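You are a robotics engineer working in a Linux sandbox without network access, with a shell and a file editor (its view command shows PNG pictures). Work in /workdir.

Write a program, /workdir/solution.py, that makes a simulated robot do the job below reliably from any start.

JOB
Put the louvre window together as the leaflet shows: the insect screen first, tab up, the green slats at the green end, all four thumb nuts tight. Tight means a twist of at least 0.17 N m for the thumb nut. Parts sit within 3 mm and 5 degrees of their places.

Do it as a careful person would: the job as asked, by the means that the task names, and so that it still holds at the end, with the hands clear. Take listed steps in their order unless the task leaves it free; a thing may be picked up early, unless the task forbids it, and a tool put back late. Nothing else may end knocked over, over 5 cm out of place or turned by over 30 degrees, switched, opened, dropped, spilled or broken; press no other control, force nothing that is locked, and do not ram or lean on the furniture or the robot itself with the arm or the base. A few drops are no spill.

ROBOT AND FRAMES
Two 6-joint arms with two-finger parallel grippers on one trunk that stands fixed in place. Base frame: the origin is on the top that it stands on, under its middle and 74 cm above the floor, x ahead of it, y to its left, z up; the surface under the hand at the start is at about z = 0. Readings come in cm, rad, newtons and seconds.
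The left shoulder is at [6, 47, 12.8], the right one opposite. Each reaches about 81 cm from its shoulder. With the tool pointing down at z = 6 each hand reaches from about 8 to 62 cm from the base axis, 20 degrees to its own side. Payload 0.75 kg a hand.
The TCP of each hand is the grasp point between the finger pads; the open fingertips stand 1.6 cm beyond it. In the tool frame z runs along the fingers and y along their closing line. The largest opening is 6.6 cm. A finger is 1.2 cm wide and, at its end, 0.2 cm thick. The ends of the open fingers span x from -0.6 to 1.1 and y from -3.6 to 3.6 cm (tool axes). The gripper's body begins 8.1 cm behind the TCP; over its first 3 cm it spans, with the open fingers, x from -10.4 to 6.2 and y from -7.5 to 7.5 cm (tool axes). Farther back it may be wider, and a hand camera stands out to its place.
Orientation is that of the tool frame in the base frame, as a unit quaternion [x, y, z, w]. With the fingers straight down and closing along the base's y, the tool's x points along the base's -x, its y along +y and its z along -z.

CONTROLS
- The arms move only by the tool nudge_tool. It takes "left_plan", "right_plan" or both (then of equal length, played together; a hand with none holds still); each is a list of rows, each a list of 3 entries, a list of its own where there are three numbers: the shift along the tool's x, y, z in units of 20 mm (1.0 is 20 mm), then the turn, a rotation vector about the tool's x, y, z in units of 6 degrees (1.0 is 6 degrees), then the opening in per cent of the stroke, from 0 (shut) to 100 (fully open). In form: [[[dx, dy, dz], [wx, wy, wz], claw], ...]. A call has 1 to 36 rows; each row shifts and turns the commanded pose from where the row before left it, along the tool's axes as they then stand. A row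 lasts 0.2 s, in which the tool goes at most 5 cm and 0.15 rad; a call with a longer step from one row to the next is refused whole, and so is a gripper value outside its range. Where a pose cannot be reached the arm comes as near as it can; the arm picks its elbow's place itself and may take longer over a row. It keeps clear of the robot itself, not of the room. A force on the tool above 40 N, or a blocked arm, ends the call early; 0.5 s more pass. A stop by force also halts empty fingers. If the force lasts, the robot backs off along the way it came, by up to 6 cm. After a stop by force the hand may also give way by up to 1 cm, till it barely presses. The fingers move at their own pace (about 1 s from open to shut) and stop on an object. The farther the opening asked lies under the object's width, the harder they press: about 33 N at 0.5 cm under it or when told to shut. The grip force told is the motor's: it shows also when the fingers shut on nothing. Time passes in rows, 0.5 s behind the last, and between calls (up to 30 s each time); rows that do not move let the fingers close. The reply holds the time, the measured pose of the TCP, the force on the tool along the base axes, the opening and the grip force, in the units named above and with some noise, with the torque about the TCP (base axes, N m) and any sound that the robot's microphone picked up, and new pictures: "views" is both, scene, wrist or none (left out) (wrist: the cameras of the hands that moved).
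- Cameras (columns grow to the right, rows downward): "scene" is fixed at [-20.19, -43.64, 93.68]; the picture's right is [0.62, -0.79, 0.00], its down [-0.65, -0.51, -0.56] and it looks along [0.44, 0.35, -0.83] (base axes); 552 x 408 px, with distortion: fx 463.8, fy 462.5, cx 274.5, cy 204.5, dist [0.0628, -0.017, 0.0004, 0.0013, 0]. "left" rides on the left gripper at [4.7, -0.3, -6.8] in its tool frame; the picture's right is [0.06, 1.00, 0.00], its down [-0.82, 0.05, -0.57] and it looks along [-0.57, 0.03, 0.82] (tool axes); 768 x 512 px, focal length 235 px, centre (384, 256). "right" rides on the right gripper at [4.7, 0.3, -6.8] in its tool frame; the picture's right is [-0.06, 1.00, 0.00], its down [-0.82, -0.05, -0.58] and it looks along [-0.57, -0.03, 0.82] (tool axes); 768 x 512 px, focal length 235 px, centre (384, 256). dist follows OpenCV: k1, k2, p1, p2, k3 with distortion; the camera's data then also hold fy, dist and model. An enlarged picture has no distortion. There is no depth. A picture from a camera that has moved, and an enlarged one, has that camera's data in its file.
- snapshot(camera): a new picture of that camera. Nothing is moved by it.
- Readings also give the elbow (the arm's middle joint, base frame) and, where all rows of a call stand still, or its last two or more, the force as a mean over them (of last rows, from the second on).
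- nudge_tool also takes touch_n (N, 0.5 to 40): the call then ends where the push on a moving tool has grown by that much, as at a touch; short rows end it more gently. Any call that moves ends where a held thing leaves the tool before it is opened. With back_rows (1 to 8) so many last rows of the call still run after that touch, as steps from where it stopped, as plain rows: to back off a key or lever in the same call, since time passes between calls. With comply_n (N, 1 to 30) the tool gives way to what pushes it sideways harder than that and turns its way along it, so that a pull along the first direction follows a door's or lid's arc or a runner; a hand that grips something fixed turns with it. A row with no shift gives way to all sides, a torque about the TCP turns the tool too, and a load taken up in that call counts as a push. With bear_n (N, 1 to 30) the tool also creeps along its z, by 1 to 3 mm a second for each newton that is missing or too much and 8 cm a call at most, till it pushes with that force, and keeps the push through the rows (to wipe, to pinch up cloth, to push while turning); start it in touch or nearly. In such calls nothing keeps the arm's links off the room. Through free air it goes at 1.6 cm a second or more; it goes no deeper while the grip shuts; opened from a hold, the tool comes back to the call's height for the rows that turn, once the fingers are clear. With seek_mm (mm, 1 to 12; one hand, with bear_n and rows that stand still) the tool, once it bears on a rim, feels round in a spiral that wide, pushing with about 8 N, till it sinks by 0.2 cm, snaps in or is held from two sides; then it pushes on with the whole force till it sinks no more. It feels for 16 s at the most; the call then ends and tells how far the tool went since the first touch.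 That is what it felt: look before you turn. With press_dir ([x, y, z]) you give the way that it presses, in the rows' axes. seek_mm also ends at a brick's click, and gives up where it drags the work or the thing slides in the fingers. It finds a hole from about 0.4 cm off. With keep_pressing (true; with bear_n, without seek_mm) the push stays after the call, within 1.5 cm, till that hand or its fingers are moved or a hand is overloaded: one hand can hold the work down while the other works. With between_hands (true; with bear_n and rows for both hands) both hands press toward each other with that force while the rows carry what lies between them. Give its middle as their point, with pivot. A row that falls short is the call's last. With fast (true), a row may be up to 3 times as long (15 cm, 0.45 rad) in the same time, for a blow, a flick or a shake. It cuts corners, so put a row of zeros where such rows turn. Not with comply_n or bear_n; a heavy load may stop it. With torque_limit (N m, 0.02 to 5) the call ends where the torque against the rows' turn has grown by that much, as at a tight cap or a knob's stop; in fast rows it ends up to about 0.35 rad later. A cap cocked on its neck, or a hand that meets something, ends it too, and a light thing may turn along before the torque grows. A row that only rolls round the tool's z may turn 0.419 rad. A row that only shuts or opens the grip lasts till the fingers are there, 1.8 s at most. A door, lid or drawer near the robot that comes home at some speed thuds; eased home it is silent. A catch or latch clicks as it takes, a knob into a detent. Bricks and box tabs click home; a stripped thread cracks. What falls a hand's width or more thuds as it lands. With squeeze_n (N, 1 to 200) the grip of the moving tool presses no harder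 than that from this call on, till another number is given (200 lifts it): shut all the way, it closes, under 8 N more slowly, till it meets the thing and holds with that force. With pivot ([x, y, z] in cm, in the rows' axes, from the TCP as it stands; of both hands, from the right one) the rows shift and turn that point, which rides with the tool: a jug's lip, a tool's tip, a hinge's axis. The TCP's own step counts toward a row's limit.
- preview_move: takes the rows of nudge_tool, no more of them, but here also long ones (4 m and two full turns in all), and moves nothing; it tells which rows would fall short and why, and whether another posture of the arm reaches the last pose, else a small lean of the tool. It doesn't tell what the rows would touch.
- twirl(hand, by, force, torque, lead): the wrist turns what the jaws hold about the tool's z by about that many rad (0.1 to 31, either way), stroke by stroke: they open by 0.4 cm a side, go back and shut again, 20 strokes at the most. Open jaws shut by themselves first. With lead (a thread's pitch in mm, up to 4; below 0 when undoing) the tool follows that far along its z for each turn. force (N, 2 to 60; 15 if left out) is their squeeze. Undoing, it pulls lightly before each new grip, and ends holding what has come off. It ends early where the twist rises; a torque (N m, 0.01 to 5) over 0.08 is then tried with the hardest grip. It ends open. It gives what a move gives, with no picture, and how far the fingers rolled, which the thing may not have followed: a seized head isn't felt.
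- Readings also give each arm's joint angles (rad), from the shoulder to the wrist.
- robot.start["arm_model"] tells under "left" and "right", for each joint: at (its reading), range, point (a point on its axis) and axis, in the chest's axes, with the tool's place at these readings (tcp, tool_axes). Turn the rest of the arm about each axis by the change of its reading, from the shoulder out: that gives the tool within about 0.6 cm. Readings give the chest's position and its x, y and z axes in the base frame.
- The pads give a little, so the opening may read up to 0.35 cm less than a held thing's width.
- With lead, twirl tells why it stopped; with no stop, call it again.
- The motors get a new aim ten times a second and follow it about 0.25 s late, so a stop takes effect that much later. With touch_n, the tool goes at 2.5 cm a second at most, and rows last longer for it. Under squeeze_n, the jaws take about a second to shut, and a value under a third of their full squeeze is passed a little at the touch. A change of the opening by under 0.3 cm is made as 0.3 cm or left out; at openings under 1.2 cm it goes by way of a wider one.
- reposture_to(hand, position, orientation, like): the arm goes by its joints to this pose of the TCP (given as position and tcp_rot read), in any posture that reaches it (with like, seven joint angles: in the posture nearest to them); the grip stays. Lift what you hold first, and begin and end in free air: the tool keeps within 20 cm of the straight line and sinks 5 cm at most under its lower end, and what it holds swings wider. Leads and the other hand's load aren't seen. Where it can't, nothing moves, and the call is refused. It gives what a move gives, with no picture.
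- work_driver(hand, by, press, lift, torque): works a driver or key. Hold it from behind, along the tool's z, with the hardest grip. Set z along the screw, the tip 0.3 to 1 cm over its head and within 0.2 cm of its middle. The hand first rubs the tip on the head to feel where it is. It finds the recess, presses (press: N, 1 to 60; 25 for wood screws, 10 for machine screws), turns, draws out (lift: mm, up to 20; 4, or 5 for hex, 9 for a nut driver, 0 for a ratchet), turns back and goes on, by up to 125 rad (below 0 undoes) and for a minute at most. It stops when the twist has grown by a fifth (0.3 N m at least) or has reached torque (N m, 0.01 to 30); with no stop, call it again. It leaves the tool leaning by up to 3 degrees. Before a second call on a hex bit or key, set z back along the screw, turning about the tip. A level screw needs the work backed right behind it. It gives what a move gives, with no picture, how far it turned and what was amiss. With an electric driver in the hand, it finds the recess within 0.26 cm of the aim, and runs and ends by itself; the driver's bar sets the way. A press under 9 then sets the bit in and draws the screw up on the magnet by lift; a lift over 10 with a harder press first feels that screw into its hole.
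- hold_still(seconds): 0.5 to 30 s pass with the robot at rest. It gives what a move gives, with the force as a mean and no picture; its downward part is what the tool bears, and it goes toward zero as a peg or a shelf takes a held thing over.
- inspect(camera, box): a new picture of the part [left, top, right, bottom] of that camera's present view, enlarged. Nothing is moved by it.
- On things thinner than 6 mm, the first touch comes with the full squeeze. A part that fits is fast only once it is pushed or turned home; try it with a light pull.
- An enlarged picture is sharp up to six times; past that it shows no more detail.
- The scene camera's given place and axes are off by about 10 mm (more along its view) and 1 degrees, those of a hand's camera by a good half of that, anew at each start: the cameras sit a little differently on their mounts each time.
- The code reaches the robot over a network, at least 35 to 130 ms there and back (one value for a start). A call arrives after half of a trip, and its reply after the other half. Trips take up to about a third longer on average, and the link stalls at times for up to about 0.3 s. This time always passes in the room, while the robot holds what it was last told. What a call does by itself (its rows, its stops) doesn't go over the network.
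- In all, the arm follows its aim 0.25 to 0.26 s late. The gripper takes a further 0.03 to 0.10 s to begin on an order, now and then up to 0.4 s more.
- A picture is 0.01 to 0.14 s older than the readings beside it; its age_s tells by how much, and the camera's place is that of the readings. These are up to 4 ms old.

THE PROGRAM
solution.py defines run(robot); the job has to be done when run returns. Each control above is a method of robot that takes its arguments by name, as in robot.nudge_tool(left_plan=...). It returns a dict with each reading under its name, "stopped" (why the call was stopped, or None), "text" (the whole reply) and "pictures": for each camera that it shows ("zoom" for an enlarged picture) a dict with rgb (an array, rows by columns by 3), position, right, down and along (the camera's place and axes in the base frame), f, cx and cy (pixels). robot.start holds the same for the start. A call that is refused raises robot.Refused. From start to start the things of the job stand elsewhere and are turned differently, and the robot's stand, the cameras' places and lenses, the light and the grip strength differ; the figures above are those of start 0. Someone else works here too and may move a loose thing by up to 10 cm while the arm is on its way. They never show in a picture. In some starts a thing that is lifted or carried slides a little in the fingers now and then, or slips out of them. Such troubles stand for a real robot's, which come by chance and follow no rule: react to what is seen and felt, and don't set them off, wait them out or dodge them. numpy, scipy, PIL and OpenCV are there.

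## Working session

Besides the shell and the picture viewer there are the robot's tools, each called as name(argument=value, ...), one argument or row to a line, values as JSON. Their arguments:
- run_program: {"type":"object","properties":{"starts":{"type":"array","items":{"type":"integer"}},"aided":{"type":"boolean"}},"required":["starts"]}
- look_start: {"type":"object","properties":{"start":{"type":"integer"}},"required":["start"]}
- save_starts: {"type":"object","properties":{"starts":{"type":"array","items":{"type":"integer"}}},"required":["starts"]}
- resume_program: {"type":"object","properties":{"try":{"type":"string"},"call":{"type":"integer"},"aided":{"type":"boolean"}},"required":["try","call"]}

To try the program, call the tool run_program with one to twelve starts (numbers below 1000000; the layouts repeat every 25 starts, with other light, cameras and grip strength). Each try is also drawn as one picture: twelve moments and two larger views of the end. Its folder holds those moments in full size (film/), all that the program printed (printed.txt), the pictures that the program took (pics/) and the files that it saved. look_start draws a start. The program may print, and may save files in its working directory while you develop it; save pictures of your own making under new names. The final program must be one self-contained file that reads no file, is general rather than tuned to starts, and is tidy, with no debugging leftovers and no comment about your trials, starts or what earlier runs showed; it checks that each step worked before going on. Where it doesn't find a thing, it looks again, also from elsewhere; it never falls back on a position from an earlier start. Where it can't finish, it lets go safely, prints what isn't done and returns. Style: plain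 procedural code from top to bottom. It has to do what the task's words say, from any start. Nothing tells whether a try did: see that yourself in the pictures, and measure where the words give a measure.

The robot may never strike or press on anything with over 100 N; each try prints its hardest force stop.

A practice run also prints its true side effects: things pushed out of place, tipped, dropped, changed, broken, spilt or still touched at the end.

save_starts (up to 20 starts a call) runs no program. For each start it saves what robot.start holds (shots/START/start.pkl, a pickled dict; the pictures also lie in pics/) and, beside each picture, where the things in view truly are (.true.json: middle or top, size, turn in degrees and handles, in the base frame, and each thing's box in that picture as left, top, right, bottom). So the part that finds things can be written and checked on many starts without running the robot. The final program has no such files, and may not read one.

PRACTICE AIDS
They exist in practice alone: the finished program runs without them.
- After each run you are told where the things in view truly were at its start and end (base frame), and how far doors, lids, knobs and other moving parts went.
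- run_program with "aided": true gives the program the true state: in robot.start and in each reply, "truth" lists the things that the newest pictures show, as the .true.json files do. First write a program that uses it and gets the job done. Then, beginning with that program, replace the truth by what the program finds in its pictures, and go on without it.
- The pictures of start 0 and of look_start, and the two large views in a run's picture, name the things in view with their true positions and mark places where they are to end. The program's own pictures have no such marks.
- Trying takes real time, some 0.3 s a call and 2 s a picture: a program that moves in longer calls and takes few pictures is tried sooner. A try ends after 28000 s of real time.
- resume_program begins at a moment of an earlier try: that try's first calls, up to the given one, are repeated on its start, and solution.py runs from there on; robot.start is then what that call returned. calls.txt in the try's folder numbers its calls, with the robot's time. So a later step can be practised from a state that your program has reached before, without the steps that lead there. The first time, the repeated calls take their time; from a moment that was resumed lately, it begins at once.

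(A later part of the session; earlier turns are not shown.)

```bash
cd /workdir && cat src/c_vision.py src/d_arms.py
```

```text
# ---------------------------------------------------------------- pictures

def project(view, points):
    """Pixel places and depths of points of the base frame."""
    local = apply(inv(view["T"]), points)
    depth = np.maximum(local[..., 2], 1e-3)
    return local[..., :2] / depth[..., None] * view["f"] + view["centre"], local[..., 2]


def finger_pieces(tool, width):
    return [apply(tool, (np.array(piece) + EY * width / 2) * (1, side, 1))
            for piece in FINGER_PIECES for side in (1, -1)]


def cover(view, pieces, margin):
    """Mask of the pixels that these convex pieces hide."""
    mask = np.zeros(view["image"].shape[:2], np.uint8)
    for piece in pieces:
        pixels, depth = project(view, piece)
        if (depth > 0.5).sum() > 2:
            hull = cv2.convexHull(np.clip(pixels[depth > 0.5], -9000, 9000).astype(np.int32))
            cv2.fillConvexPoly(mask, hull, 1)
            cv2.polylines(mask, [hull], True, 1, 2 * margin + 1)
    return mask.astype(bool)


def hidden(eye, points, things):
    """Which points have a box of one of these things between them and the eye."""
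    out = np.zeros(len(points), bool)
    for thing in things:
        into = inv(thing["T"])
        start, ray = apply(into, eye), (points - eye) @ into[:3, :3].T
        ray = np.where(np.abs(ray) < 1e-9, 1e-9, ray)
        for low, high in thing["shape"]["boxes"]:
            a, b = (low + 0.04 - start) / ray, (high - 0.04 - start) / ray
            enter, leave = np.minimum(a, b).max(1), np.maximum(a, b).min(1)
            out |= (enter < leave) & (enter < 1) & (leave > 0)
    return out


def visible_edges(view, thing, things):
    """Place, pixel, pixel normal (toward the high side) and colour mix of each edge sample in sight."""
    rows, R, eye = thing["shape"]["edges"], thing["T"][:3, :3], view["T"][:3, 3]
    places = apply(thing["T"], rows[:, :3])
    sight = unit(eye - places)
    front = [np.sum(rows[:, k:k + 3] @ R.T * sight, 1) > 0 for k in (6, 9)]
    pixels, depth = project(view, places)
    height, width = view["mask"].shape
    keep = np.where(rows[:, 16] > 0, front[0] ^ front[1], front[0] | front[1]) & (depth > 1)
    keep &= (pixels > 3).all(1) & (pixels < (width - 4, height - 4)).all(1)
    keep &= np.linalg.norm(np.cross(rows[:, 3:6] @ R.T, sight), axis=1) > 0.2
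    keep[keep] = ~view["mask"][pixels[keep, 1].astype(int), pixels[keep, 0].astype(int)]
    keep[keep] = ~hidden(eye, places[keep], things)
    rows, places, pixels = rows[keep], places[keep], pixels[keep]
    along = unit(project(view, places + 0.01 * rows[:, 3:6] @ R.T)[0] - pixels)
    normals = along[:, ::-1] * (1, -1)
    inward = project(view, places + 0.01 * rows[:, 12:15] @ R.T)[0] - pixels
    normals *= np.where(np.sum(inward * normals, 1) < 0, -1, 1)[:, None]
    return places, pixels, normals, rows[:, 15].astype(int)


def step_size(change):
    """How large a change of colour is; a change of hue counts for more than one of brightness."""
    return 0.58 * np.linalg.norm(2.2 * change - 1.2 * change.mean(-1, keepdims=True), axis=-1)


def edge_candidates(view, pixels, normals, mixes, reach):
    """Offsets (pixels) and strengths (0 to 1) of the best colour steps across each sample."""
    steps = np.arange(-reach - 2, reach + 3)
    line_up = pixels[:, None] + steps[:, None] * normals[:, None]
    profile = 0
    for aside in (-1.5, 0, 1.5):
        grid = (line_up + aside * (normals[:, None, ::-1] * (1, -1))).astype(np.float32)
        profile = profile + cv2.remap(view["image"], grid, None, cv2.INTER_CUBIC, borderMode=cv2.BORDER_REPLICATE) / 3
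    blocked = cv2.remap(view["mask"].view(np.uint8), line_up.astype(np.float32), None, cv2.INTER_NEAREST, borderValue=1)
    slope = profile[:, 2:] - profile[:, :-2]
    step = np.where(mixes[:, None] == ANY, step_size(slope), np.einsum("nkc,nc->nk", slope, MIXES[mixes]))
    before, here, after = step[:, :-2], step[:, 1:-1], step[:, 2:]
    contrast = np.maximum(here, 0) / (profile[:, 2:-2].mean(2) + 30)
    strength = np.where((here >= before) & (here > after) & (blocked[:, 2:-2] == 0),
                        contrast ** 2 / (contrast ** 2 + 0.1 ** 2), 0)
    offset = steps[2:-2] + 0.5 * (after - before) / np.maximum(2 * here - before - after, 1e-6)
    best = np.argsort(-strength, axis=1)[:, :2 + reach // 5]
    return np.clip(np.take_along_axis(offset, best, 1), -99, 99), np.take_along_axis(strength, best, 1)


def freedom(movers, about, shift, tilt):
    """Lets the movers go together, by about so much along and round the axes of the pose `about`."""
    spread = np.concatenate([np.broadcast_to(shift, 3), np.broadcast_to(tilt, 3)])
    basis = np.kron(np.eye(2), about[:3, :3]) * spread
    return {"movers": movers, "origin": about[:3, 3].copy(), "basis": basis[:, spread > 0]}


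def linearise(views, sought, things, freedoms, reach):
    """For all samples: how each freedom moves them across their edge, their candidates, and whose they are."""
    blocks = []
    for v, view in enumerate(views):
        axes, eye = view["T"][:3, :3], view["T"][:3, 3]
        for t, thing in enumerate(sought):
            places, pixels, normals, mixes = visible_edges(view, thing, things)
            if not len(places):
                continue
            depth = (places - eye) @ axes[:, 2]
            tip = -np.sum(normals * (pixels - view["centre"]), 1)
            pull = np.column_stack([normals * view["f"], tip]) @ axes.T / depth[:, None]
            columns = []
            for free in freedoms:
                sign = sum((mover is thing) - (mover is view) for mover in free["movers"])
                columns.append(sign * np.hstack([pull, np.cross(places - free["origin"], pull)]) @ free["basis"])
            offsets, strengths = edge_candidates(view, pixels, normals, mixes, reach)
            blocks.append((np.hstack(columns), offsets, strengths, np.full(len(places), t), np.full(len(places), v)))
    return [np.concatenate(part) for part in zip(*blocks)]


def climb(rates, offsets, strengths, guesses, done, widths):
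    """Moves each guess uphill while the catch round the edges narrows; gives guesses, scores and matches."""
    for width in widths:
        for _ in range(3):
            miss = offsets - (guesses @ rates.T)[:, :, None]
            match = strengths * np.exp(-0.5 * (miss / width) ** 2)
            weight = match / np.maximum(match.sum(2, keepdims=True), 1.0) / max(width, 1.2) ** 2
            normal = (rates.T * weight.sum(2)[:, None]) @ rates + np.eye(len(done))
            force = (weight * miss).sum(2) @ rates - guesses - done
            guesses = guesses + np.linalg.solve(normal, force[..., None])[..., 0]
    match = match.max(2)
    return guesses, match.sum(1) - 2 * ((guesses + done) ** 2).sum(1), match


def fit(views, sought, freedoms, others=(), reach=12):
    """Moves cameras and things within their freedoms till the edges of the sought things lie on those in the
    pictures. Gives, for each sought thing, the share of its edge samples that match and their number."""
    things = list(sought) + list(others)
    done = np.zeros(sum(free["basis"].shape[1] for free in freedoms))
    rounds = [(reach, 24), (max(reach // 2, 4), 12), (4, 1), (3, 1)]
    for span, tries in rounds if reach > 4 else rounds[2:]:
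        samples = linearise(views, sought, things, freedoms, span)
        if not samples:
            return [(0.0, 0)] * len(sought)
        rates, offsets, strengths, owner, _ = samples
        guesses = np.zeros((tries, len(done)))
        if tries > 1:
            cloud = np.random.default_rng(span).normal(size=(600, len(done)))
            cloud *= min(1.0, 0.4 * span / (np.sqrt(np.mean((cloud @ rates.T) ** 2)) + 1e-9))
            few = slice(None, None, max(1, len(rates) // 250))
            miss = offsets[few] - (cloud @ rates[few].T)[:, :, None]
            worth = (strengths[few] * np.exp(-0.5 * (miss / (span / 6)) ** 2)).max(2).sum(1)
            guesses[1:] = cloud[np.argsort(-worth)[:tries - 1]]
        widths = np.geomspace(span / 4, 1.0, 4) if tries > 1 else (1.0, 0.7)
        guesses, scores, match = climb(rates, offsets, strengths, guesses, done, widths)
        step, match = guesses[scores.argmax()], match[scores.argmax()]
        done += step
        for free in freedoms:
            twist, step = free["basis"] @ step[:free["basis"].shape[1]], step[free["basis"].shape[1]:]
            R = turn(twist[3:])
            motion = pose(free["origin"] + twist[:3] - R @ free["origin"], R)
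            for mover in free["movers"]:
                mover["T"] = motion @ mover["T"]
    return [(match[owner == t].sum() / max((owner == t).sum(), 1), int((owner == t).sum())) for t in range(len(sought))]


def search(view, thing, radius, yaws, count):
    """Likely poses of a level thing round its last place, from its top edges in the picture redrawn as a plan."""
    cell, rows, centre, z = 0.25, thing["shape"]["edges"], thing["T"][:2, 3], thing["T"][2, 3]
    slack = 2 if thing["kind"] in ("frame", "screen") else 1
    rows = rows[np.abs(rows[:, 5]) < 0.1]
    top, band = {"screen": (SCREEN_H, 0.02), "frame": (FRAME_H + 0.2, 0.7)}.get(thing["kind"], (rows[:, 2].max(), 0.02))
    rows = rows[np.abs(rows[:, 2] - top) < band]
    rows = rows[::max(1, len(rows) // 70)]
    rim, size = int(np.linalg.norm(rows[:, :2], axis=1).max() / cell) + 2, 2 * int(radius / cell) + 1
    axis = (np.arange(size + 2 * rim) - rim - size // 2) * cell
    ground = np.stack(np.broadcast_arrays(centre[0] + axis, centre[1] + axis[:, None], z + top), 2)
    pixels, depth = project(view, ground)
    pixels = np.clip(pixels, -9, 9000).astype(np.float32)
    plan = cv2.remap(cv2.GaussianBlur(view["image"], (0, 0), 1.0), pixels, None, cv2.INTER_LINEAR)
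    unseen = cv2.remap(view["mask"].view(np.uint8), pixels, None, cv2.INTER_NEAREST, borderValue=1) | (depth < 1)
    unseen = cv2.dilate(unseen, np.ones((3, 3))) > 0
    level = cv2.blur(plan.mean(2), (3, 3))[..., None] + 30
    slopes = [cv2.Sobel(plan, -1, *order) / 4 / level for order in ((1, 0), (0, 1))]
    steps, found = {}, []
    for yaw in yaws:
        R = turn(EZ * yaw)
        across = np.cross(EZ, rows[:, 3:6])
        across = across * np.sign(np.sum(across * rows[:, 12:15], 1))[:, None] @ R.T
        ways = np.rint(np.arctan2(across[:, 1], across[:, 0]) / np.pi * 8).astype(int) % 16
        score = 0
        for (x, y, _), way, mix in zip(np.rint(rows[:, :3] @ R.T / cell).astype(int) + rim, ways, rows[:, 15]):
            if (way, mix) not in steps:
                c, s = np.cos(way * np.pi / 8), np.sin(way * np.pi / 8)
                along, aside = c * slopes[0] + s * slopes[1], c * slopes[1] - s * slopes[0]
                along, aside = [step_size(slope) if mix == ANY else slope @ MIXES[int(mix)] for slope in (along, aside)]
                step = np.where(unseen, 0, np.maximum(along - 1.5 * np.abs(aside), 0)).astype(np.float32) ** 2
                step = cv2.dilate(step / (step + 0.15 ** 2), np.ones((2 * slack + 1, 2 * slack + 1)))
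                steps[way, mix] = np.where(unseen, np.float32(0.3), step)
            score = score + steps[way, mix][y:y + size, x:x + size]
        score = cv2.GaussianBlur(score / len(rows), (0, 0), slack)
        peaks = np.argwhere((score == cv2.dilate(score, np.ones((7, 7)))) & (score > 0.36))
        found += [(score[y, x], flat(centre[0] + axis[x + rim], centre[1] + axis[y + rim], yaw, z)) for y, x in peaks]
    best = []
    for _, T in sorted(found, key=lambda item: -item[0])[:600]:
        if len(best) < count and all(np.abs(apply(T, rows[::9, :3]) - apply(other, rows[::9, :3])).max() > 1.5
                                     and (thing["kind"] != "nut" or gap(T, other)[0] > 1.5) for other in best):
            best.append(T)
    return best


# ---------------------------------------------------------------- arms

JOINTS = [0, 1, 3, 4, 5, 6]
DOWN = np.diag([-1.0, 1.0, -1.0])
TIPS, STROKE = 1.6, 6.6                         # fingertips beyond the TCP, largest opening
STRAIGHTEST_ELBOW = 0.45


def new_arm(robot, name):
    model, start = robot.start["arm_model"][name], robot.start
    arm = {key: np.array(model[key], float)[JOINTS] for key in ("at", "point", "axis", "range")}
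    arm["axis"] = unit(arm["axis"])
    arm["range"][2, 0] = STRAIGHTEST_ELBOW
    arm.update(robot=robot, name=name, side=1 if name == "left" else -1, held=None, opening=100.0,
               chest=pose(start["chest position"]), errors=np.zeros(9), learnt=np.zeros((2, 6)),
               home=pose(model["tcp"], Rotation.from_matrix(np.array(model["tool_axes"]).T).as_matrix()))
    take_reading(arm, start)
    arm["aim"], arm["command"] = arm["q"], forward(arm, arm["q"])[0]
    arm["shoulder"] = apply(arm["chest"], arm["point"][1])
    return arm


def forward(arm, q):
    """The tool pose that these joint angles read as, and its Jacobian."""
    T, axes, points = arm["chest"], [], []
    for axis, point, angle in zip(arm["axis"], arm["point"], q - arm["at"]):
        axes.append(T[:3, :3] @ axis)
        points.append(apply(T, point))
        R = turn(axis * angle)
        T = T @ pose(point - R @ point, R)
    T = T @ arm["home"]
    return T, np.hstack([np.cross(axes, T[:3, 3] - points), axes]).T


def twist(A, B):
    """The shift and turn, in base axes, that lead from pose A to pose B."""
    return np.concatenate([B[:3, 3] - A[:3, 3], rotvec(B[:3, :3] @ A[:3, :3].T)])


def solve(arm, T, q):
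    for _ in range(40):
        now, J = forward(arm, q)
        miss = twist(now, T)
        if np.abs(miss).max() < 2e-4:
            return q
        step = np.linalg.lstsq(J, miss, rcond=None)[0]
        q = q + step / max(1, np.abs(step).max() / 0.3)
    return None


def true_pose(arm, q, errors=None):
    """Where the tool really is; the errors are six joint offsets and a shift of the arm's foot."""
    errors = arm["errors"] if errors is None else errors
    return shifted(forward(arm, q + errors[:6])[0], errors[6:9])


def joints_for(arm, T, near=None):
    """The joint readings at which the tool is really at T, or None if that is out of reach."""
    offsets = arm["errors"][:6]
    q = solve(arm, shifted(T, -arm["errors"][6:]), (arm["q"] if near is None else near) + offsets)
    if q is not None and (q - offsets > arm["range"][:, 0]).all() and (q - offsets < arm["range"][:, 1] - 0.03).all():
        return q - offsets
    return None


def take_reading(arm, reply):
    name = arm["name"]
    angles = np.array(reply[name + "_joint angles"])[JOINTS]
    q = solve(arm, pose(reply[name + "_position"], Rotation.from_quat(reply[name + "_tcp_rot"]).as_matrix()), angles)
    arm["q"] = angles if q is None or np.abs(q - angles).max() > 0.01 else q
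    arm["tool"], arm["width"] = true_pose(arm, arm["q"]), reply[name + "_width"]
    if arm["held"]:
        arm["held"]["T"] = arm["tool"] @ arm["grip"]


def lag(arm, q, way):
    """How far each joint comes to rest from its aim, going up (way 1) or down (way -1)."""
    radius = np.linalg.norm(forward(arm, q)[1][:3, 0])
    rising = np.array([-5, 0, -3, -4, -5, -6]) / 1000 + arm["learnt"][0]
    falling = np.array([5, 0.92 * radius, 14, 4, 6, 6]) / 1000 + arm["learnt"][1]
    return np.where(way > 0, rising, falling)


def rows_to(arm, T):
    start, (distance, angle) = arm["command"], gap(arm["command"], T)
    count, rows = max(1, int(np.ceil(max(distance / 4.5, angle / 0.14)))), []
    for k in range(1, count + 1):
        there = between(start, T, k / count)
        step, arm["command"] = inv(arm["command"]) @ there, there
        rows.append([(step[:3, 3] / 2).tolist(), (rotvec(step[:3, :3]) / DEG / 6).tolist(), arm["opening"]])
    return rows


def still_rows(arm, count):
    return [[[0, 0, 0], [0, 0, 0], arm["opening"]]] * count


def note_reply(arm, reply):
    """Takes the readings over; after a stop the arm holds still where it is."""
    take_reading(arm, reply)
    take_reading(arm["other"], reply)
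    if reply["stopped"]:
        arm["aim"] = idle_aim(arm)
        arm["command"] = forward(arm, arm["aim"])[0]
        dev_log("STOP", arm["name"], reply["stopped"]) #DEV
    dev_reply(arm, reply) #DEV
    for hand in (arm, arm["other"]):
        if hand["held"] and hand["width"] < 0.4 * hand["held width"]:
            part, hand["held"] = hand["held"], None
            part["fallen"] = True
            dev_log("NOTE lost", part["kind"], hand["tool"][:3, 3], "from", hand["taken from"][:3, 3]) #DEV
            raise RuntimeError(f"the {part['kind']} slipped out of the fingers")
    return reply


def send(arm, rows, **options):
    for first in range(0, len(rows), 36):
        plan = {arm["name"] + "_plan": rows[first:first + 36]}
        reply = note_reply(arm, arm["robot"].nudge_tool(**plan, **options))
        if reply["stopped"]:
            break
    return reply


def follow(arm, path, free=True, rest=0, **options):
    """Takes the tool through these true poses, one a row, with each joint led by its friction lag."""
    q = stuck = arm["q"]
    aim = np.clip(arm["aim"], q - lag(arm, q, -1), q - lag(arm, q, 1))
    way, run, aims = np.zeros(6), np.zeros(6), []
    for goal in path:
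        q = joints_for(arm, goal, q)
        if q is None:
            raise RuntimeError(f"the {arm['name']} hand cannot reach {goal[:3, 3].round(1)}")
        onward = np.sign(q - stuck) == way
        moving = onward | (np.abs(q - stuck) > 0.0012)
        run = np.where(moving & ~onward, 0, run) + moving * np.abs(q - stuck)
        way = np.where(moving, np.sign(q - stuck), way)
        aim, stuck = np.where(moving, q - lag(arm, q, way), aim), np.where(moving, q, stuck)
        aims.append(aim)
    arm["aim"] = aim
    rows = [row for aim in aims for row in rows_to(arm, forward(arm, aim)[0])]
    reply = send(arm, rows + still_rows(arm, rest), **options)
    if free and not reply["stopped"]:
        miss = np.where(run > 0.006, np.clip(arm["q"] - stuck, -0.015, 0.015), 0)
        arm["learnt"] = np.clip(arm["learnt"] + miss * np.where([way > 0, way < 0], 0.5, 0.25), -0.025, 0.025)
    return reply


def straight(A, B, step=2.0):
    """Poses along a straight line, eased at both ends."""
    distance, angle = gap(A, B)
    count = int(np.ceil(max(distance / step, angle / min(0.09, step / 15)))) + 1
    shares = np.arange(1, count + 1) / count
    return [between(A, B, share - 0.1 * np.sin(2 * np.pi * share)) for share in shares]


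def move(arm, *goals, step=2.0, **options):
    starts = [arm["tool"], *goals]
    return follow(arm, [T for A, B in zip(starts, goals) for T in straight(A, B, step)], **options)


def idle_aim(arm):
    """The aim that pulls no joint either way."""
    return arm["q"] - (lag(arm, arm["q"], 1) + lag(arm, arm["q"], -1)) / 2


def relax(arm):
    arm["aim"] = idle_aim(arm)
    return send(arm, rows_to(arm, forward(arm, arm["aim"])[0]))


def resync(arm):
    """Gives the arm an absolute aim where it is, as the relative rows drift; for free air only."""
    aim = idle_aim(arm)
    T = forward(arm, aim)[0]
    try:
        reply = arm["robot"].reposture_to(hand=arm["name"], position=T[:3, 3].tolist(), like=np.insert(aim, 2, 0).tolist(),
                                          orientation=Rotation.from_matrix(T[:3, :3]).as_quat().tolist())
    except arm["robot"].Refused:
        dev_log("NOTE resync refused", arm["name"], arm["tool"][:3, 3], arm["q"]) #DEV
        DEV["calls"] += 1 #DEV
        return
    arm["aim"], arm["command"], arm["learnt"] = aim, T, arm["learnt"] - 0.5 * arm["learnt"].mean(0)
    note_reply(arm, reply)


def upright(x, y, z, yaw, lean=0.0):
    """A tool pose whose camera looks along `yaw`, with the fingers leaning that way from straight down."""
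    return pose((x, y, z), turn(EZ * yaw) @ turn(-EY * lean) @ DOWN)


def in_reach(arm, T):
    """This pose, leant away from the shoulder and drawn in as far as the arm needs to get there."""
    out = unit((T[:3, 3] - arm["shoulder"]) * (1, 1, 0))
    for k in range(30):
        R = turn(np.cross(out, EZ) * min(k, 12) * 2.5 * DEG) @ T[:3, :3]
        leant = pose(T[:3, 3] - out * max(k - 12, 0), R)
        if np.linalg.norm(leant[:3, 3] - 20 * R[:, 2] - arm["shoulder"]) < 59.0:
            break
    return leant


def travel(arm, goal, height=15.0):
    """Goes up to a safe height, over and down to the goal; the wrist turns the way its range allows."""
    start = arm["tool"]
    top = max(height, goal[2, 3])
    raised = shifted(start, EZ * max(top - start[2, 3], 0) * (start[2, 3] < height))
    over = shifted(goal, EZ * (top - goal[2, 3]))
    path = [in_reach(arm, T) for T in straight(start, raised)] if start[2, 3] < height - 0.5 else []
    first, last = joints_for(arm, in_reach(arm, raised)), posture(arm, in_reach(arm, over))
    if first is None or last is None:
        raise RuntimeError(f"the {arm['name']} hand has no way to {goal[:3, 3].round(1)}")
    count = max(len(straight(raised, over)), int(np.abs(last - first).max() / 0.09))
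    for share in np.arange(1, count + 1) / count:
        share -= 0.1 * np.sin(2 * np.pi * share)
        R = true_pose(arm, first + (last - first) * share)[:3, :3]
        path.append(in_reach(arm, pose(clear_of_foot(arm, between(raised, over, share)[:3, 3], goal, start), R)))
    if top - goal[2, 3] > 0.1:
        path += [in_reach(arm, T) for T in straight(over, goal)[:-1]] + [goal]
    if not follow(arm, path)["stopped"]:
        resync(arm)


def clear_of_foot(arm, point, *ends):
    """Pushes a point of a path out to where the hand passes well clear of the arm's own foot."""
    least = min([22.0] + [np.linalg.norm((T[:3, 3] - arm["shoulder"])[:2]) for T in ends])
    out = (point - arm["shoulder"]) * (1, 1, 0)
    return point + unit(out) * max(least - np.linalg.norm(out), 0)


def posture(arm, T):
    """Joint angles for a pose with the elbow up, or None if that is out of reach."""
    out, sense = T[:3, 3] - 20 * T[:3, 2] - arm["shoulder"], arm["axis"][0, 2]
    bearing, yaw = np.arctan2(out[1], out[0]), np.arctan2(-T[1, 0] - T[0, 1], T[1, 1] - T[0, 0])
    return joints_for(arm, T, np.array([sense * bearing, 0.1, 1.5, 0, 1.4, sense * wrap(bearing - yaw)]))


def roll(arm, to, step=0.4, **options):
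    """Turns the last joint alone to this angle."""
    angle = to - arm["aim"][5]
    count = max(1, int(np.ceil(abs(angle) / step)))
    arm["aim"] = arm["aim"] + angle * np.eye(6)[5]
    about = angle * np.sign(arm["axis"][5] @ arm["home"][:3, 2])
    arm["command"] = arm["command"] @ flat(0, 0, about)
    return send(arm, [[[0, 0, 0], [0, 0, about / count / DEG / 6], arm["opening"]]] * count, **options)


def set_grip(arm, width, **options):
    """Opens or shuts the fingers to this width."""
    arm["opening"] = float(np.clip(width / STROKE * 100, 0, 100))
    return send(arm, still_rows(arm, 2), **options)
```

```bash
cd /workdir && cat src/e_seeing.py src/f_handling.py
```

```text
# ---------------------------------------------------------------- looking with the hand cameras

def picture_view(picture):
    R = Rotation.from_matrix(np.array([picture["right"], picture["down"], picture["along"]]).T).as_matrix()
    image = cv2.GaussianBlur(np.asarray(picture["rgb"], np.float32), (0, 0), 0.6)
    return {"T": pose(picture["position"], R), "f": picture["f"], "image": image,
            "centre": np.array([picture["cx"], picture["cy"]]) - 0.5, "mask": np.zeros(image.shape[:2], bool)}


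def look(*arms):
    """One view from each of these hands, with the pixels that the robot hides masked."""
    reply = arms[0]["robot"].nudge_tool(**{arm["name"] + "_plan": still_rows(arm, 1) for arm in arms}, views="wrist")
    note_reply(arms[0], reply)
    views = []
    for arm in arms:
        view, other = picture_view(reply["pictures"][arm["name"]]), arm["other"]
        view.update(T=arm["tool"] @ arm["mount"], tool=arm["tool"], q=arm["q"], width=arm["width"])
        body = apply(other["tool"], [(x, y, z) for x, y in oblong(7.5, 5.5, -1.5) for z in (-8.1, -20)])
        view["mask"] = (cover(view, finger_pieces(arm["tool"], arm["width"]), 5)
                        | cover(view, finger_pieces(other["tool"], other["width"]) + [body], 3))
        views.append(view)
    return views


def find_mount(arm, views):
    """Places the camera on its hand by the outline of the fingers in these pictures."""
    fingers, best = {"T": np.eye(4), "shape": finger_shape(views[0]["width"])}, (0.0, arm["mount"])
    for depth in (0, -1, 1):
        T = arm["mount"] @ pose(EZ * depth)
        trial = [dict(view, T=T, mask=np.zeros_like(view["mask"])) for view in views]
        fit(trial, [fingers], [freedom(trial, T, 0.6, 0)], reach=50)
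        share = fit(trial, [fingers], [freedom(trial, trial[0]["T"], 0.2, 0.5 * DEG)], reach=8)[0][0]
        best = max(best, (share, trial[0]["T"]), key=lambda item: item[0])
    dev_log("mount", arm["name"], best[0], best[1][:3, 3]) #DEV
    arm["mount"] = best[1]


def viewpoint(target, yaw, dip, distance):
    """The tool pose from which the camera sees the target just below the fingertips."""
    T = upright(0, 0, 0, yaw, np.pi / 2 - dip - 20 * DEG)
    sight = turn(EZ * yaw) @ (np.cos(dip), 0, -np.sin(dip))
    return shifted(T, target - distance * sight - apply(T, (4.7, 0, -6.8)))


def level_freedom(things, shift, spin):
    return freedom(things, things[0]["T"], (shift, shift, 0), (0, 0, spin))


def merit(result):
    """One figure for a fit: matched edge samples, less the share that any pose would match."""
    return (result[0] - 0.45) * result[1] ** 0.75


def best_fit(view, thing, guesses, others=(), play=(0.15, 0.3 * DEG), reach=12):
    """Tries the thing at each guess; gives the best result, with the poses of the thing and of the camera."""
    best = ((0.0, 0), thing["T"], view["T"])
    for guess in guesses:
        eye, trial = dict(view), dict(thing, T=guess)
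        spin = 0 if thing["kind"] == "nut" else 3 * DEG
        freedoms = [level_freedom([trial], 0.6, spin), freedom([eye], view["tool"], *play)]
        result = fit([eye], [trial], freedoms, others, reach)[0]
        if result[1] and (not best[0][1] or merit(result) > merit(best[0])):
            best = (result, trial["T"], eye["T"])
    return best


def frame_in_view(view, frame, known, play):
    """The fit of the frame in one view, tried end for end and a groove's pitch to either side."""
    reach = 24 if play[0] > 0.3 else 12
    best = best_fit(view, frame, [frame["T"]] if known else [], (), play, reach)
    if best[0][0] < 0.62:
        guesses = search(view, frame, 22, np.arange(-90, 90, 4) * DEG, 4)
        best = best_fit(view, frame, guesses + [T @ flat(0, 0, np.pi) for T in guesses], (), play, reach)
    turns = [best[1] @ flat(k * GROOVE_PITCH, 0, end) for k in (0, 1, -1) for end in (0, np.pi)]
    return best_fit(dict(view, T=best[2]), frame, turns, (), play, 6)


def fit_errors(arms, sightings, frame):
    """Solves for the arms' joint offsets, the tilt of their cameras and the frame's place, from sightings of
    the frame: (arm, joint angles, camera pose relative to the frame)."""
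    def mount(arm, tilt):
        return pose(EZ * TIPS, turn(tilt)) @ pose(-EZ * TIPS) @ arm["mount"]

    def misses(x):
        out = [x[:24] / np.tile([2 * DEG] * 6 + [0.1] * 3 + [0.4 * DEG] * 3, 2)]
        for arm, q, camera in sightings:
            own = x[:12] if arm is arms[0] else x[12:24]
            seen = flat(*x[24:]) @ camera @ inv(mount(arm, own[9:]))
            out.append(twist(true_pose(arm, q, own[:9]), seen) / ([0.1] * 3 + [0.25 * DEG] * 3))
        return np.concatenate(out)

    x = np.concatenate([np.zeros(24), frame["T"][:2, 3], [yaw_of(frame["T"])]])
    x = least_squares(misses, x, loss="soft_l1", f_scale=2, x_scale="jac").x
    frame["T"] = flat(*x[24:])
    for arm, own in zip(arms, (x[:12], x[12:24])):
        arm["errors"], arm["tilted mount"] = own[:9], mount(arm, own[9:])
        arm["tool"] = true_pose(arm, arm["q"])
    return np.abs(misses(x)[24:]).reshape(-1, 6).max(1)


def park(arm):
    travel(arm, upright(24, 36 * arm["side"], 22, 0), 20)


def calibrate(arms, frame):
    """Finds the frame, and from views of it in several postures learns how each arm errs."""
    sightings = []
    for arm in arms[::-1]:
        park(arm["other"])
        inward, seen, views = -arm["side"], 0, []
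        for yaw, dip, distance in ((0, 70, 31), (90, 60, 30), (45, 45, 38), (90, 40, 42), (0, 55, 27), (125, 60, 30),
                                   (60, 70, 34), (20, 50, 36)):
            if seen == 6:
                break
            goal = viewpoint(frame["T"][:3, 3] + EZ * 5, inward * yaw * DEG, dip * DEG, distance)
            travel(arm, in_reach(arm, goal), 18)
            view = look(arm)[0]
            views.append(view)
            play = (0.2, 0.8 * DEG) if seen > 1 else (0.6, 2.5 * DEG)
            result, place, camera = frame_in_view(view, frame, bool(sightings), play)
            dev_log("frame seen", arm["name"], result, place[:2, 3], yaw_of(place) / DEG) #DEV
            dev_draw([dict(view, T=camera)], [dict(frame, T=place)]) #DEV
            if result[0] < 0.55 or result[1] < 200:
                continue
            if not sightings:
                frame["T"] = place
            sightings.append((arm, view["q"], inv(place) @ camera))
            seen += 1
            fit_errors(arms, sightings, frame)
        if seen < 3:
            raise RuntimeError("the frame was not found")
        find_mount(arm, views[:4])
    worst = fit_errors(arms, sightings, frame)
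    dev_log("calibrated", worst, [(arm["errors"][:6] / DEG, arm["errors"][6:]) for arm in arms], frame["T"][:2, 3], yaw_of(frame["T"]) / DEG) #DEV
    for arm in arms:
        arm["mount"] = arm["tilted mount"]


def wake(robot):
    """The two arms, with their cameras placed by the fingers in the first pictures."""
    arms = [new_arm(robot, name) for name in ("left", "right")]
    for arm, other in zip(arms, arms[::-1]):
        view = dict(picture_view(robot.start["pictures"][arm["name"]]), width=arm["width"])
        arm["other"], arm["mount"] = other, inv(arm["tool"]) @ view["T"]
        find_mount(arm, [view])
    for arm in arms:
        resync(arm)
    return arms


# ---------------------------------------------------------------- finding and handling parts

LEAST_SHARE = {"frame": 0.52, "screen": 0.55, "rack": 0.55, "slat": 0.55, "strip": 0.7, "nut": 0.55}
REPEATS = {"frame": GROOVE_PITCH * EX, "rack": SLOT_PITCH * EY, "strip": 2 * EX}      # shifts that look much alike


def mounted(frame, T=None):
    """The parts that are in the frame, placed by it."""
    return [dict(part, T=(frame["T"] if T is None else T) @ part["place"]) for part in frame["parts"]]


def build_in(frame, part):
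    """Makes a part one with the frame: its edges take the place of those that it covers."""
    frame["parts"].append(part)
    if part["kind"] in ("slat", "strip"):
        rows, own, (low, high) = frame["shape"]["edges"], part["shape"]["edges"].copy(), part["shape"]["boxes"][0]
        local = apply(inv(part["place"]), rows[:, :3])
        own[:, :15] = (own[:, :15].reshape(-1, 3) @ part["place"][:3, :3].T).reshape(-1, 15)
        own[:, :3] += part["place"][:3, 3]
        clear = ((local < low - 0.12) | (local > high + 0.12)).any(1)
        frame["shape"] = dict(frame["shape"], edges=np.vstack([rows[clear], own[::2]]))


def sightings(view, thing, others, radius):
    """All level things of this kind round its last place, nearest first: (pose, pose as this hand meets it, match)."""
    kind, reach = thing["kind"], int(np.clip(1.3 * view["f"] / gap(view["T"], thing["T"])[0], 10, 28))
    yaws = [0.0] if kind == "nut" else yaw_of(thing["T"]) + np.arange(-90, 90, 4) * DEG
    guesses = search(view, thing, radius, yaws, 5) if radius else []
    fits = [best_fit(view, thing, [guess], others, reach=reach) for guess in [thing["T"], *guesses]]
    if radius and kind in REPEATS:
        best = max(fits, key=lambda item: merit(item[0]))[1]
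        fits += [best_fit(view, thing, [best @ pose(k * REPEATS[kind])], others) for k in (-2, -1, 1, 2)]
    least = max(20, 0.55 * len(visible_edges(view, thing, [thing, *others])[0]))
    size, found = np.abs(thing["shape"]["edges"][:, :2]).max(0), []
    dev_log("spot", thing["kind"], least, [(result[0], result[1], T[:2, 3], yaw_of(T) / DEG) for result, T, _ in sorted(fits, key=lambda item: -merit(item[0]))[:3]]) #DEV
    for (share, count), T, camera in sorted(fits, key=lambda item: -merit(item[0])):
        apart = all((np.abs(inv(other) @ T)[:2, 3] > 1.8 * size).any() for other, _, _ in found)
        free = kind == "frame" or not inside(T[:3, 3] + EZ * 0.3, others)
        if share > LEAST_SHARE[kind] and count > least and apart and free:
            found.append((T, view["T"] @ inv(camera) @ T, share))
    dev_draw([view], [dict(thing, T=seen) for _, seen, _ in found], others) #DEV
    return sorted(found, key=lambda item: gap(item[0], thing["T"])[0])


def inside(point, things):
    """Whether a point lies within the outer bounds of one of these things."""
    corners = [thing["shape"]["boxes"].reshape(-1, 3) for thing in things]
    return any((np.abs(apply(inv(thing["T"]), point) - (box.max(0) + box.min(0)) / 2) < np.ptp(box, axis=0) / 2).all()
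               for thing, box in zip(things, corners))


def spot(view, thing, others, radius):
    """Places a thing by this view: at the nearest of its good matches within the radius."""
    found = sightings(view, thing, [*others, *(mounted(thing) if "parts" in thing else [])], radius)
    good = [item for item in found if item[2] > max(share for _, _, share in found) - 0.2]
    if good:
        thing["T"], thing["seen"], _ = good[0]
    return bool(good)


def watch(arm, target, yaw, dip, distance):
    """Takes an empty hand to where its camera has the target in full view."""
    arm["opening"] = 100.0
    travel(arm, in_reach(arm, viewpoint(target, yaw, dip, distance)), 18)


def find(arm, thing, yaw, others=()):
    """Looks for a thing from above where it is expected, and then from other places round about."""
    centre = thing["T"][:3, 3]
    for shift, swing in (((0, 0, 0), 0), ((0, 0, 0), 40), ((-6, 8, 0), 0), ((-6, -8, 0), 25), ((7, 0, 0), 0)):
        watch(arm, centre + shift, yaw + arm["side"] * swing * DEG, 68 * DEG, 30)
        view = look(arm)[0]
        if spot(view, thing, others, 22):
            return view
    raise RuntimeError(f"the {thing['kind']} was not found")


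def stray(A, B, points):
    """How far these points lie apart in the two poses, at most, along each axis of the second."""
    return np.abs(apply(inv(B) @ A, points) - points).max(0)


def settle(arm, goal, onward, points, tolerance, tries):
    """Brings the tool to rest with these points of it near their goal. As the joints stick, each try backs every
    joint off a little and lets it come in the way that it will go on."""
    q, behind = joints_for(arm, goal), joints_for(arm, shifted(goal, -onward))
    if q is None or behind is None:
        raise RuntimeError(f"the {arm['name']} hand cannot reach {goal[:3, 3].round(1)}")
    behind = behind + 0.008 * np.sign(behind - q)
    approach = [true_pose(arm, q + (behind - q) * share) for share in (1, 0.65, 0.35, 0.15, 0.05, 0)]
    for k in range(tries):
        if follow(arm, straight(arm["tool"], approach[0]) + approach, rest=2)["stopped"]:
            break
        dev_log("  settle", stray(arm["tool"], goal, points), (arm["q"] - q) * 1000) #DEV
        if (stray(arm["tool"], goal, points) < np.array(tolerance) * (1 + 0.1 * k)).all():
            break
    relax(arm)


def take(arm, thing, grasp, opening, thickness, others=(), radius=13):
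    """Grips a level thing at a pose given in its own axes, checking on the way that it still lies there.
    Gives its pose in the tool's axes."""
    tips = np.array([(0, side * opening / 2, TIPS) for side in (1, -1)])
    for _ in range(6):
        before, arm["opening"] = thing["T"], opening / STROKE * 100
        travel(arm, shifted(thing["T"] @ grasp, EZ * 5))
        if not spot(look(arm)[0], thing, others, radius):
            find(arm, thing, yaw_of(thing["T"] @ grasp) + np.pi, others)
            dev_log("NOTE refound", thing["kind"], before[:2, 3], thing["T"][:2, 3]) #DEV
            continue
        if gap(before, thing["T"])[0] > 1.5:
            dev_log("NOTE moved", thing["kind"], before[:2, 3], thing["T"][:2, 3]) #DEV
            continue
        settle(arm, thing["seen"] @ grasp, -EZ, tips, (0.1, 0.15, 0.12), 4)
        before = thing["T"]
        if spot(look(arm)[0], thing, others, 0) and gap(before, thing["T"])[0] < 0.4:
            set_grip(arm, 0)
            dev_log("gripped", thing["kind"], arm["width"], (inv(thing["seen"] @ grasp) @ arm["tool"])[:3, 3]) #DEV
            if thickness - 0.35 < arm["width"] < thickness + 0.15:
                grip = inv(arm["tool"]) @ thing["seen"]
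                return shifted(grip, EY * (inv(grasp) - grip)[1, 3])
            set_grip(arm, opening)
        move(arm, shifted(arm["tool"], EZ * 5))
    raise RuntimeError(f"the {thing['kind']} could not be gripped")


def lift(arm, part, grip):
    arm.update({"held": part, "grip": grip, "taken from": arm["tool"], "held width": arm["width"]})
    move(arm, shifted(arm["tool"], EZ * 2.5), step=0.6, free=False)


def relate(frame, part, arm, watcher):
    """Looks from both hands how the part lies in the frame, and how in the fingers if it is held."""
    views, about, best = look(arm, watcher), arm["tool"] if arm["held"] else part["T"], None
    for slip, swing in ((1, 0), (3, 0), (2, 10), (2, -10)):
        local, eyes = dict(frame, T=frame["seen"]), [dict(view) for view in views]
        trial = dict(part, T=about @ pose(R=turn(EY * swing * DEG)) @ inv(about) @ part["T"])
        for reach, play, loose in ((10 + 5 * slip, 1.0, slip), (5, 0.5, 0.5)):
            freedoms = [freedom([local], local["T"], np.array([0.3, 0.3, 0.15]) * play, np.array([0.4, 0.4, 1]) * DEG * play),
                        freedom([trial], about, np.array([0.3, 0.1, 0.3]) * loose, np.array([1, 3, 1]) * DEG * loose),
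                        freedom(eyes[1:], eyes[1]["tool"], 0.3 * play, 0.6 * DEG * play)]
            results = fit(eyes, [local, trial], freedoms, mounted(frame, local["T"]), reach)
        rel = inv(local["T"]) @ trial["T"] #DEV
        if slip < 2: dev_draw(eyes, [local, trial], mounted(frame, local["T"])) #DEV
        dev_log("relate", part["kind"], results, "off place", (inv(part["place"]) @ rel)[:3, 3], rotvec((inv(part["place"]) @ rel)[:3, :3]) / DEG, "grip", (inv(arm["tool"]) @ trial["T"])[:3, 3], rotvec((inv(trial["T"]) @ part["T"])[:3, :3]) / DEG, "frame", local["T"][:3, 3], rotvec(local["T"][:3, :3]) / DEG) #DEV
        if results[0][0] > 0.42 and results[1][0] > (best[0] + 0.03 if best else 0.47):
            best = (results[1][0], local["T"], trial["T"])
        if best and best[0] > max(LEAST_SHARE[part["kind"]], 0.6) + 0.1:
            break
    if not best:
        raise RuntimeError(f"the {part['kind']} is not where it should be")
    _, frame["seen"], part["T"] = best
    if arm["held"]:
        slid = inv(arm["grip"]) @ inv(arm["tool"]) @ part["T"] #DEV
        if gap(arm["grip"], inv(arm["tool"]) @ part["T"])[0] > 0.6 or (part["kind"] != "nut" and gap(arm["grip"], inv(arm["tool"]) @ part["T"])[1] > 5 * DEG): dev_log("NOTE slid", part["kind"], slid[:3, 3], rotvec(slid[:3, :3]) / DEG) #DEV
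        arm["grip"] = inv(arm["tool"]) @ part["T"]
    return inv(frame["seen"]) @ part["T"]


def tool_for(arm, frame, place):
    """The tool pose that puts the held part at this place in the frame."""
    return frame["seen"] @ place @ inv(arm["grip"])


def bring(arm, frame, place):
    """Carries the held part to hang at a place over the frame."""
    frame["seen"] = frame["T"]
    low = min(apply(arm["held"]["T"], arm["held"]["shape"]["edges"][:, :3])[:, 2]) - arm["tool"][2, 3]
    travel(arm, in_reach(arm, tool_for(arm, frame, place)), STUD_TOP + 2.5 - low)


def enter(arm, frame, watcher, flush, across, corners, aside=(0.3, -0.35, -0.25), bias=(0, 0, 0), guided=False):
    """Works the held part into an opening that it barely fits, from the place where it is flush with the rim:
    one end dips in, is drawn against its wall, and then the other end follows."""
    def stage(near, far, shift):
        tilt = np.cross(EZ, across) * (far - near) / np.ptp(corners @ across)
        return tool_for(arm, frame, flush @ pose(shift - EZ * (near + far) / 2, turn(tilt)))

    onward, part = -(frame["seen"] @ flush)[:3, 2], arm["held"]
    for change in (0, 0, 0.1, -0.1, 0.15, -0.15):
        first, second, third = np.outer(aside, across) + bias + change * np.cross(EZ, across)
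        if guided:
            move(arm, stage(-0.6, -1.5, first), step=0.5, free=False)
        else:
            settle(arm, stage(-0.6, -1.8, first), onward, apply(arm["grip"], corners), (0.15, 0.15, 0.35), 4)
        move(arm, stage(0.8, -0.5, first), stage(0.8, -0.5, second), stage(1.0, 1.0, third), step=0.5, free=False)
        depths = -apply(inv(flush) @ relate(frame, part, arm, watcher), corners)[:, 2]
        dev_log("entered", part["kind"], depths, DEV["reply"][arm["name"] + "_ft_force"]) #DEV
        if depths.min() > 0.4:
            return
        move(arm, shifted(arm["tool"], -1.8 * onward), step=0.5, free=False)
        relate(frame, part, arm, watcher)
    raise RuntimeError(f"the {part['kind']} does not go into the frame")


def let_go(arm, opening):
    relax(arm)
    arm["held"] = None
    set_grip(arm, opening)


def leave(arm, frame, watcher, corners, opening):
    """Takes the held part the rest of the way to its place, lets go and checks that it lies there."""
    part = arm["held"]
    for push in (0, 0.2, 0.4):
        move(arm, tool_for(arm, frame, part["place"] @ pose(-EZ * push)), step=0.7, free=False)
        let_go(arm, opening)
        move(arm, shifted(arm["tool"], 6 * (frame["seen"] @ part["place"])[:3, 2]), step=1)
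        place = relate(frame, part, arm, watcher)
        dev_log("left", part["kind"], stray(place, part["place"], corners)) #DEV
        if (stray(place, part["place"], corners) < (0.8, 0.8, 0.35)).all():
            part["place"] = flat(*place[:2, 3], yaw_of(place), FRAME_H) if part["kind"] == "strip" else part["place"]
            return build_in(frame, part)
        move(arm, part["T"] @ inv(arm["grip"]), step=1)
        set_grip(arm, 0)
        arm["held"], arm["grip"] = part, inv(arm["tool"]) @ part["T"]
    raise RuntimeError(f"the {part['kind']} does not go home")
```

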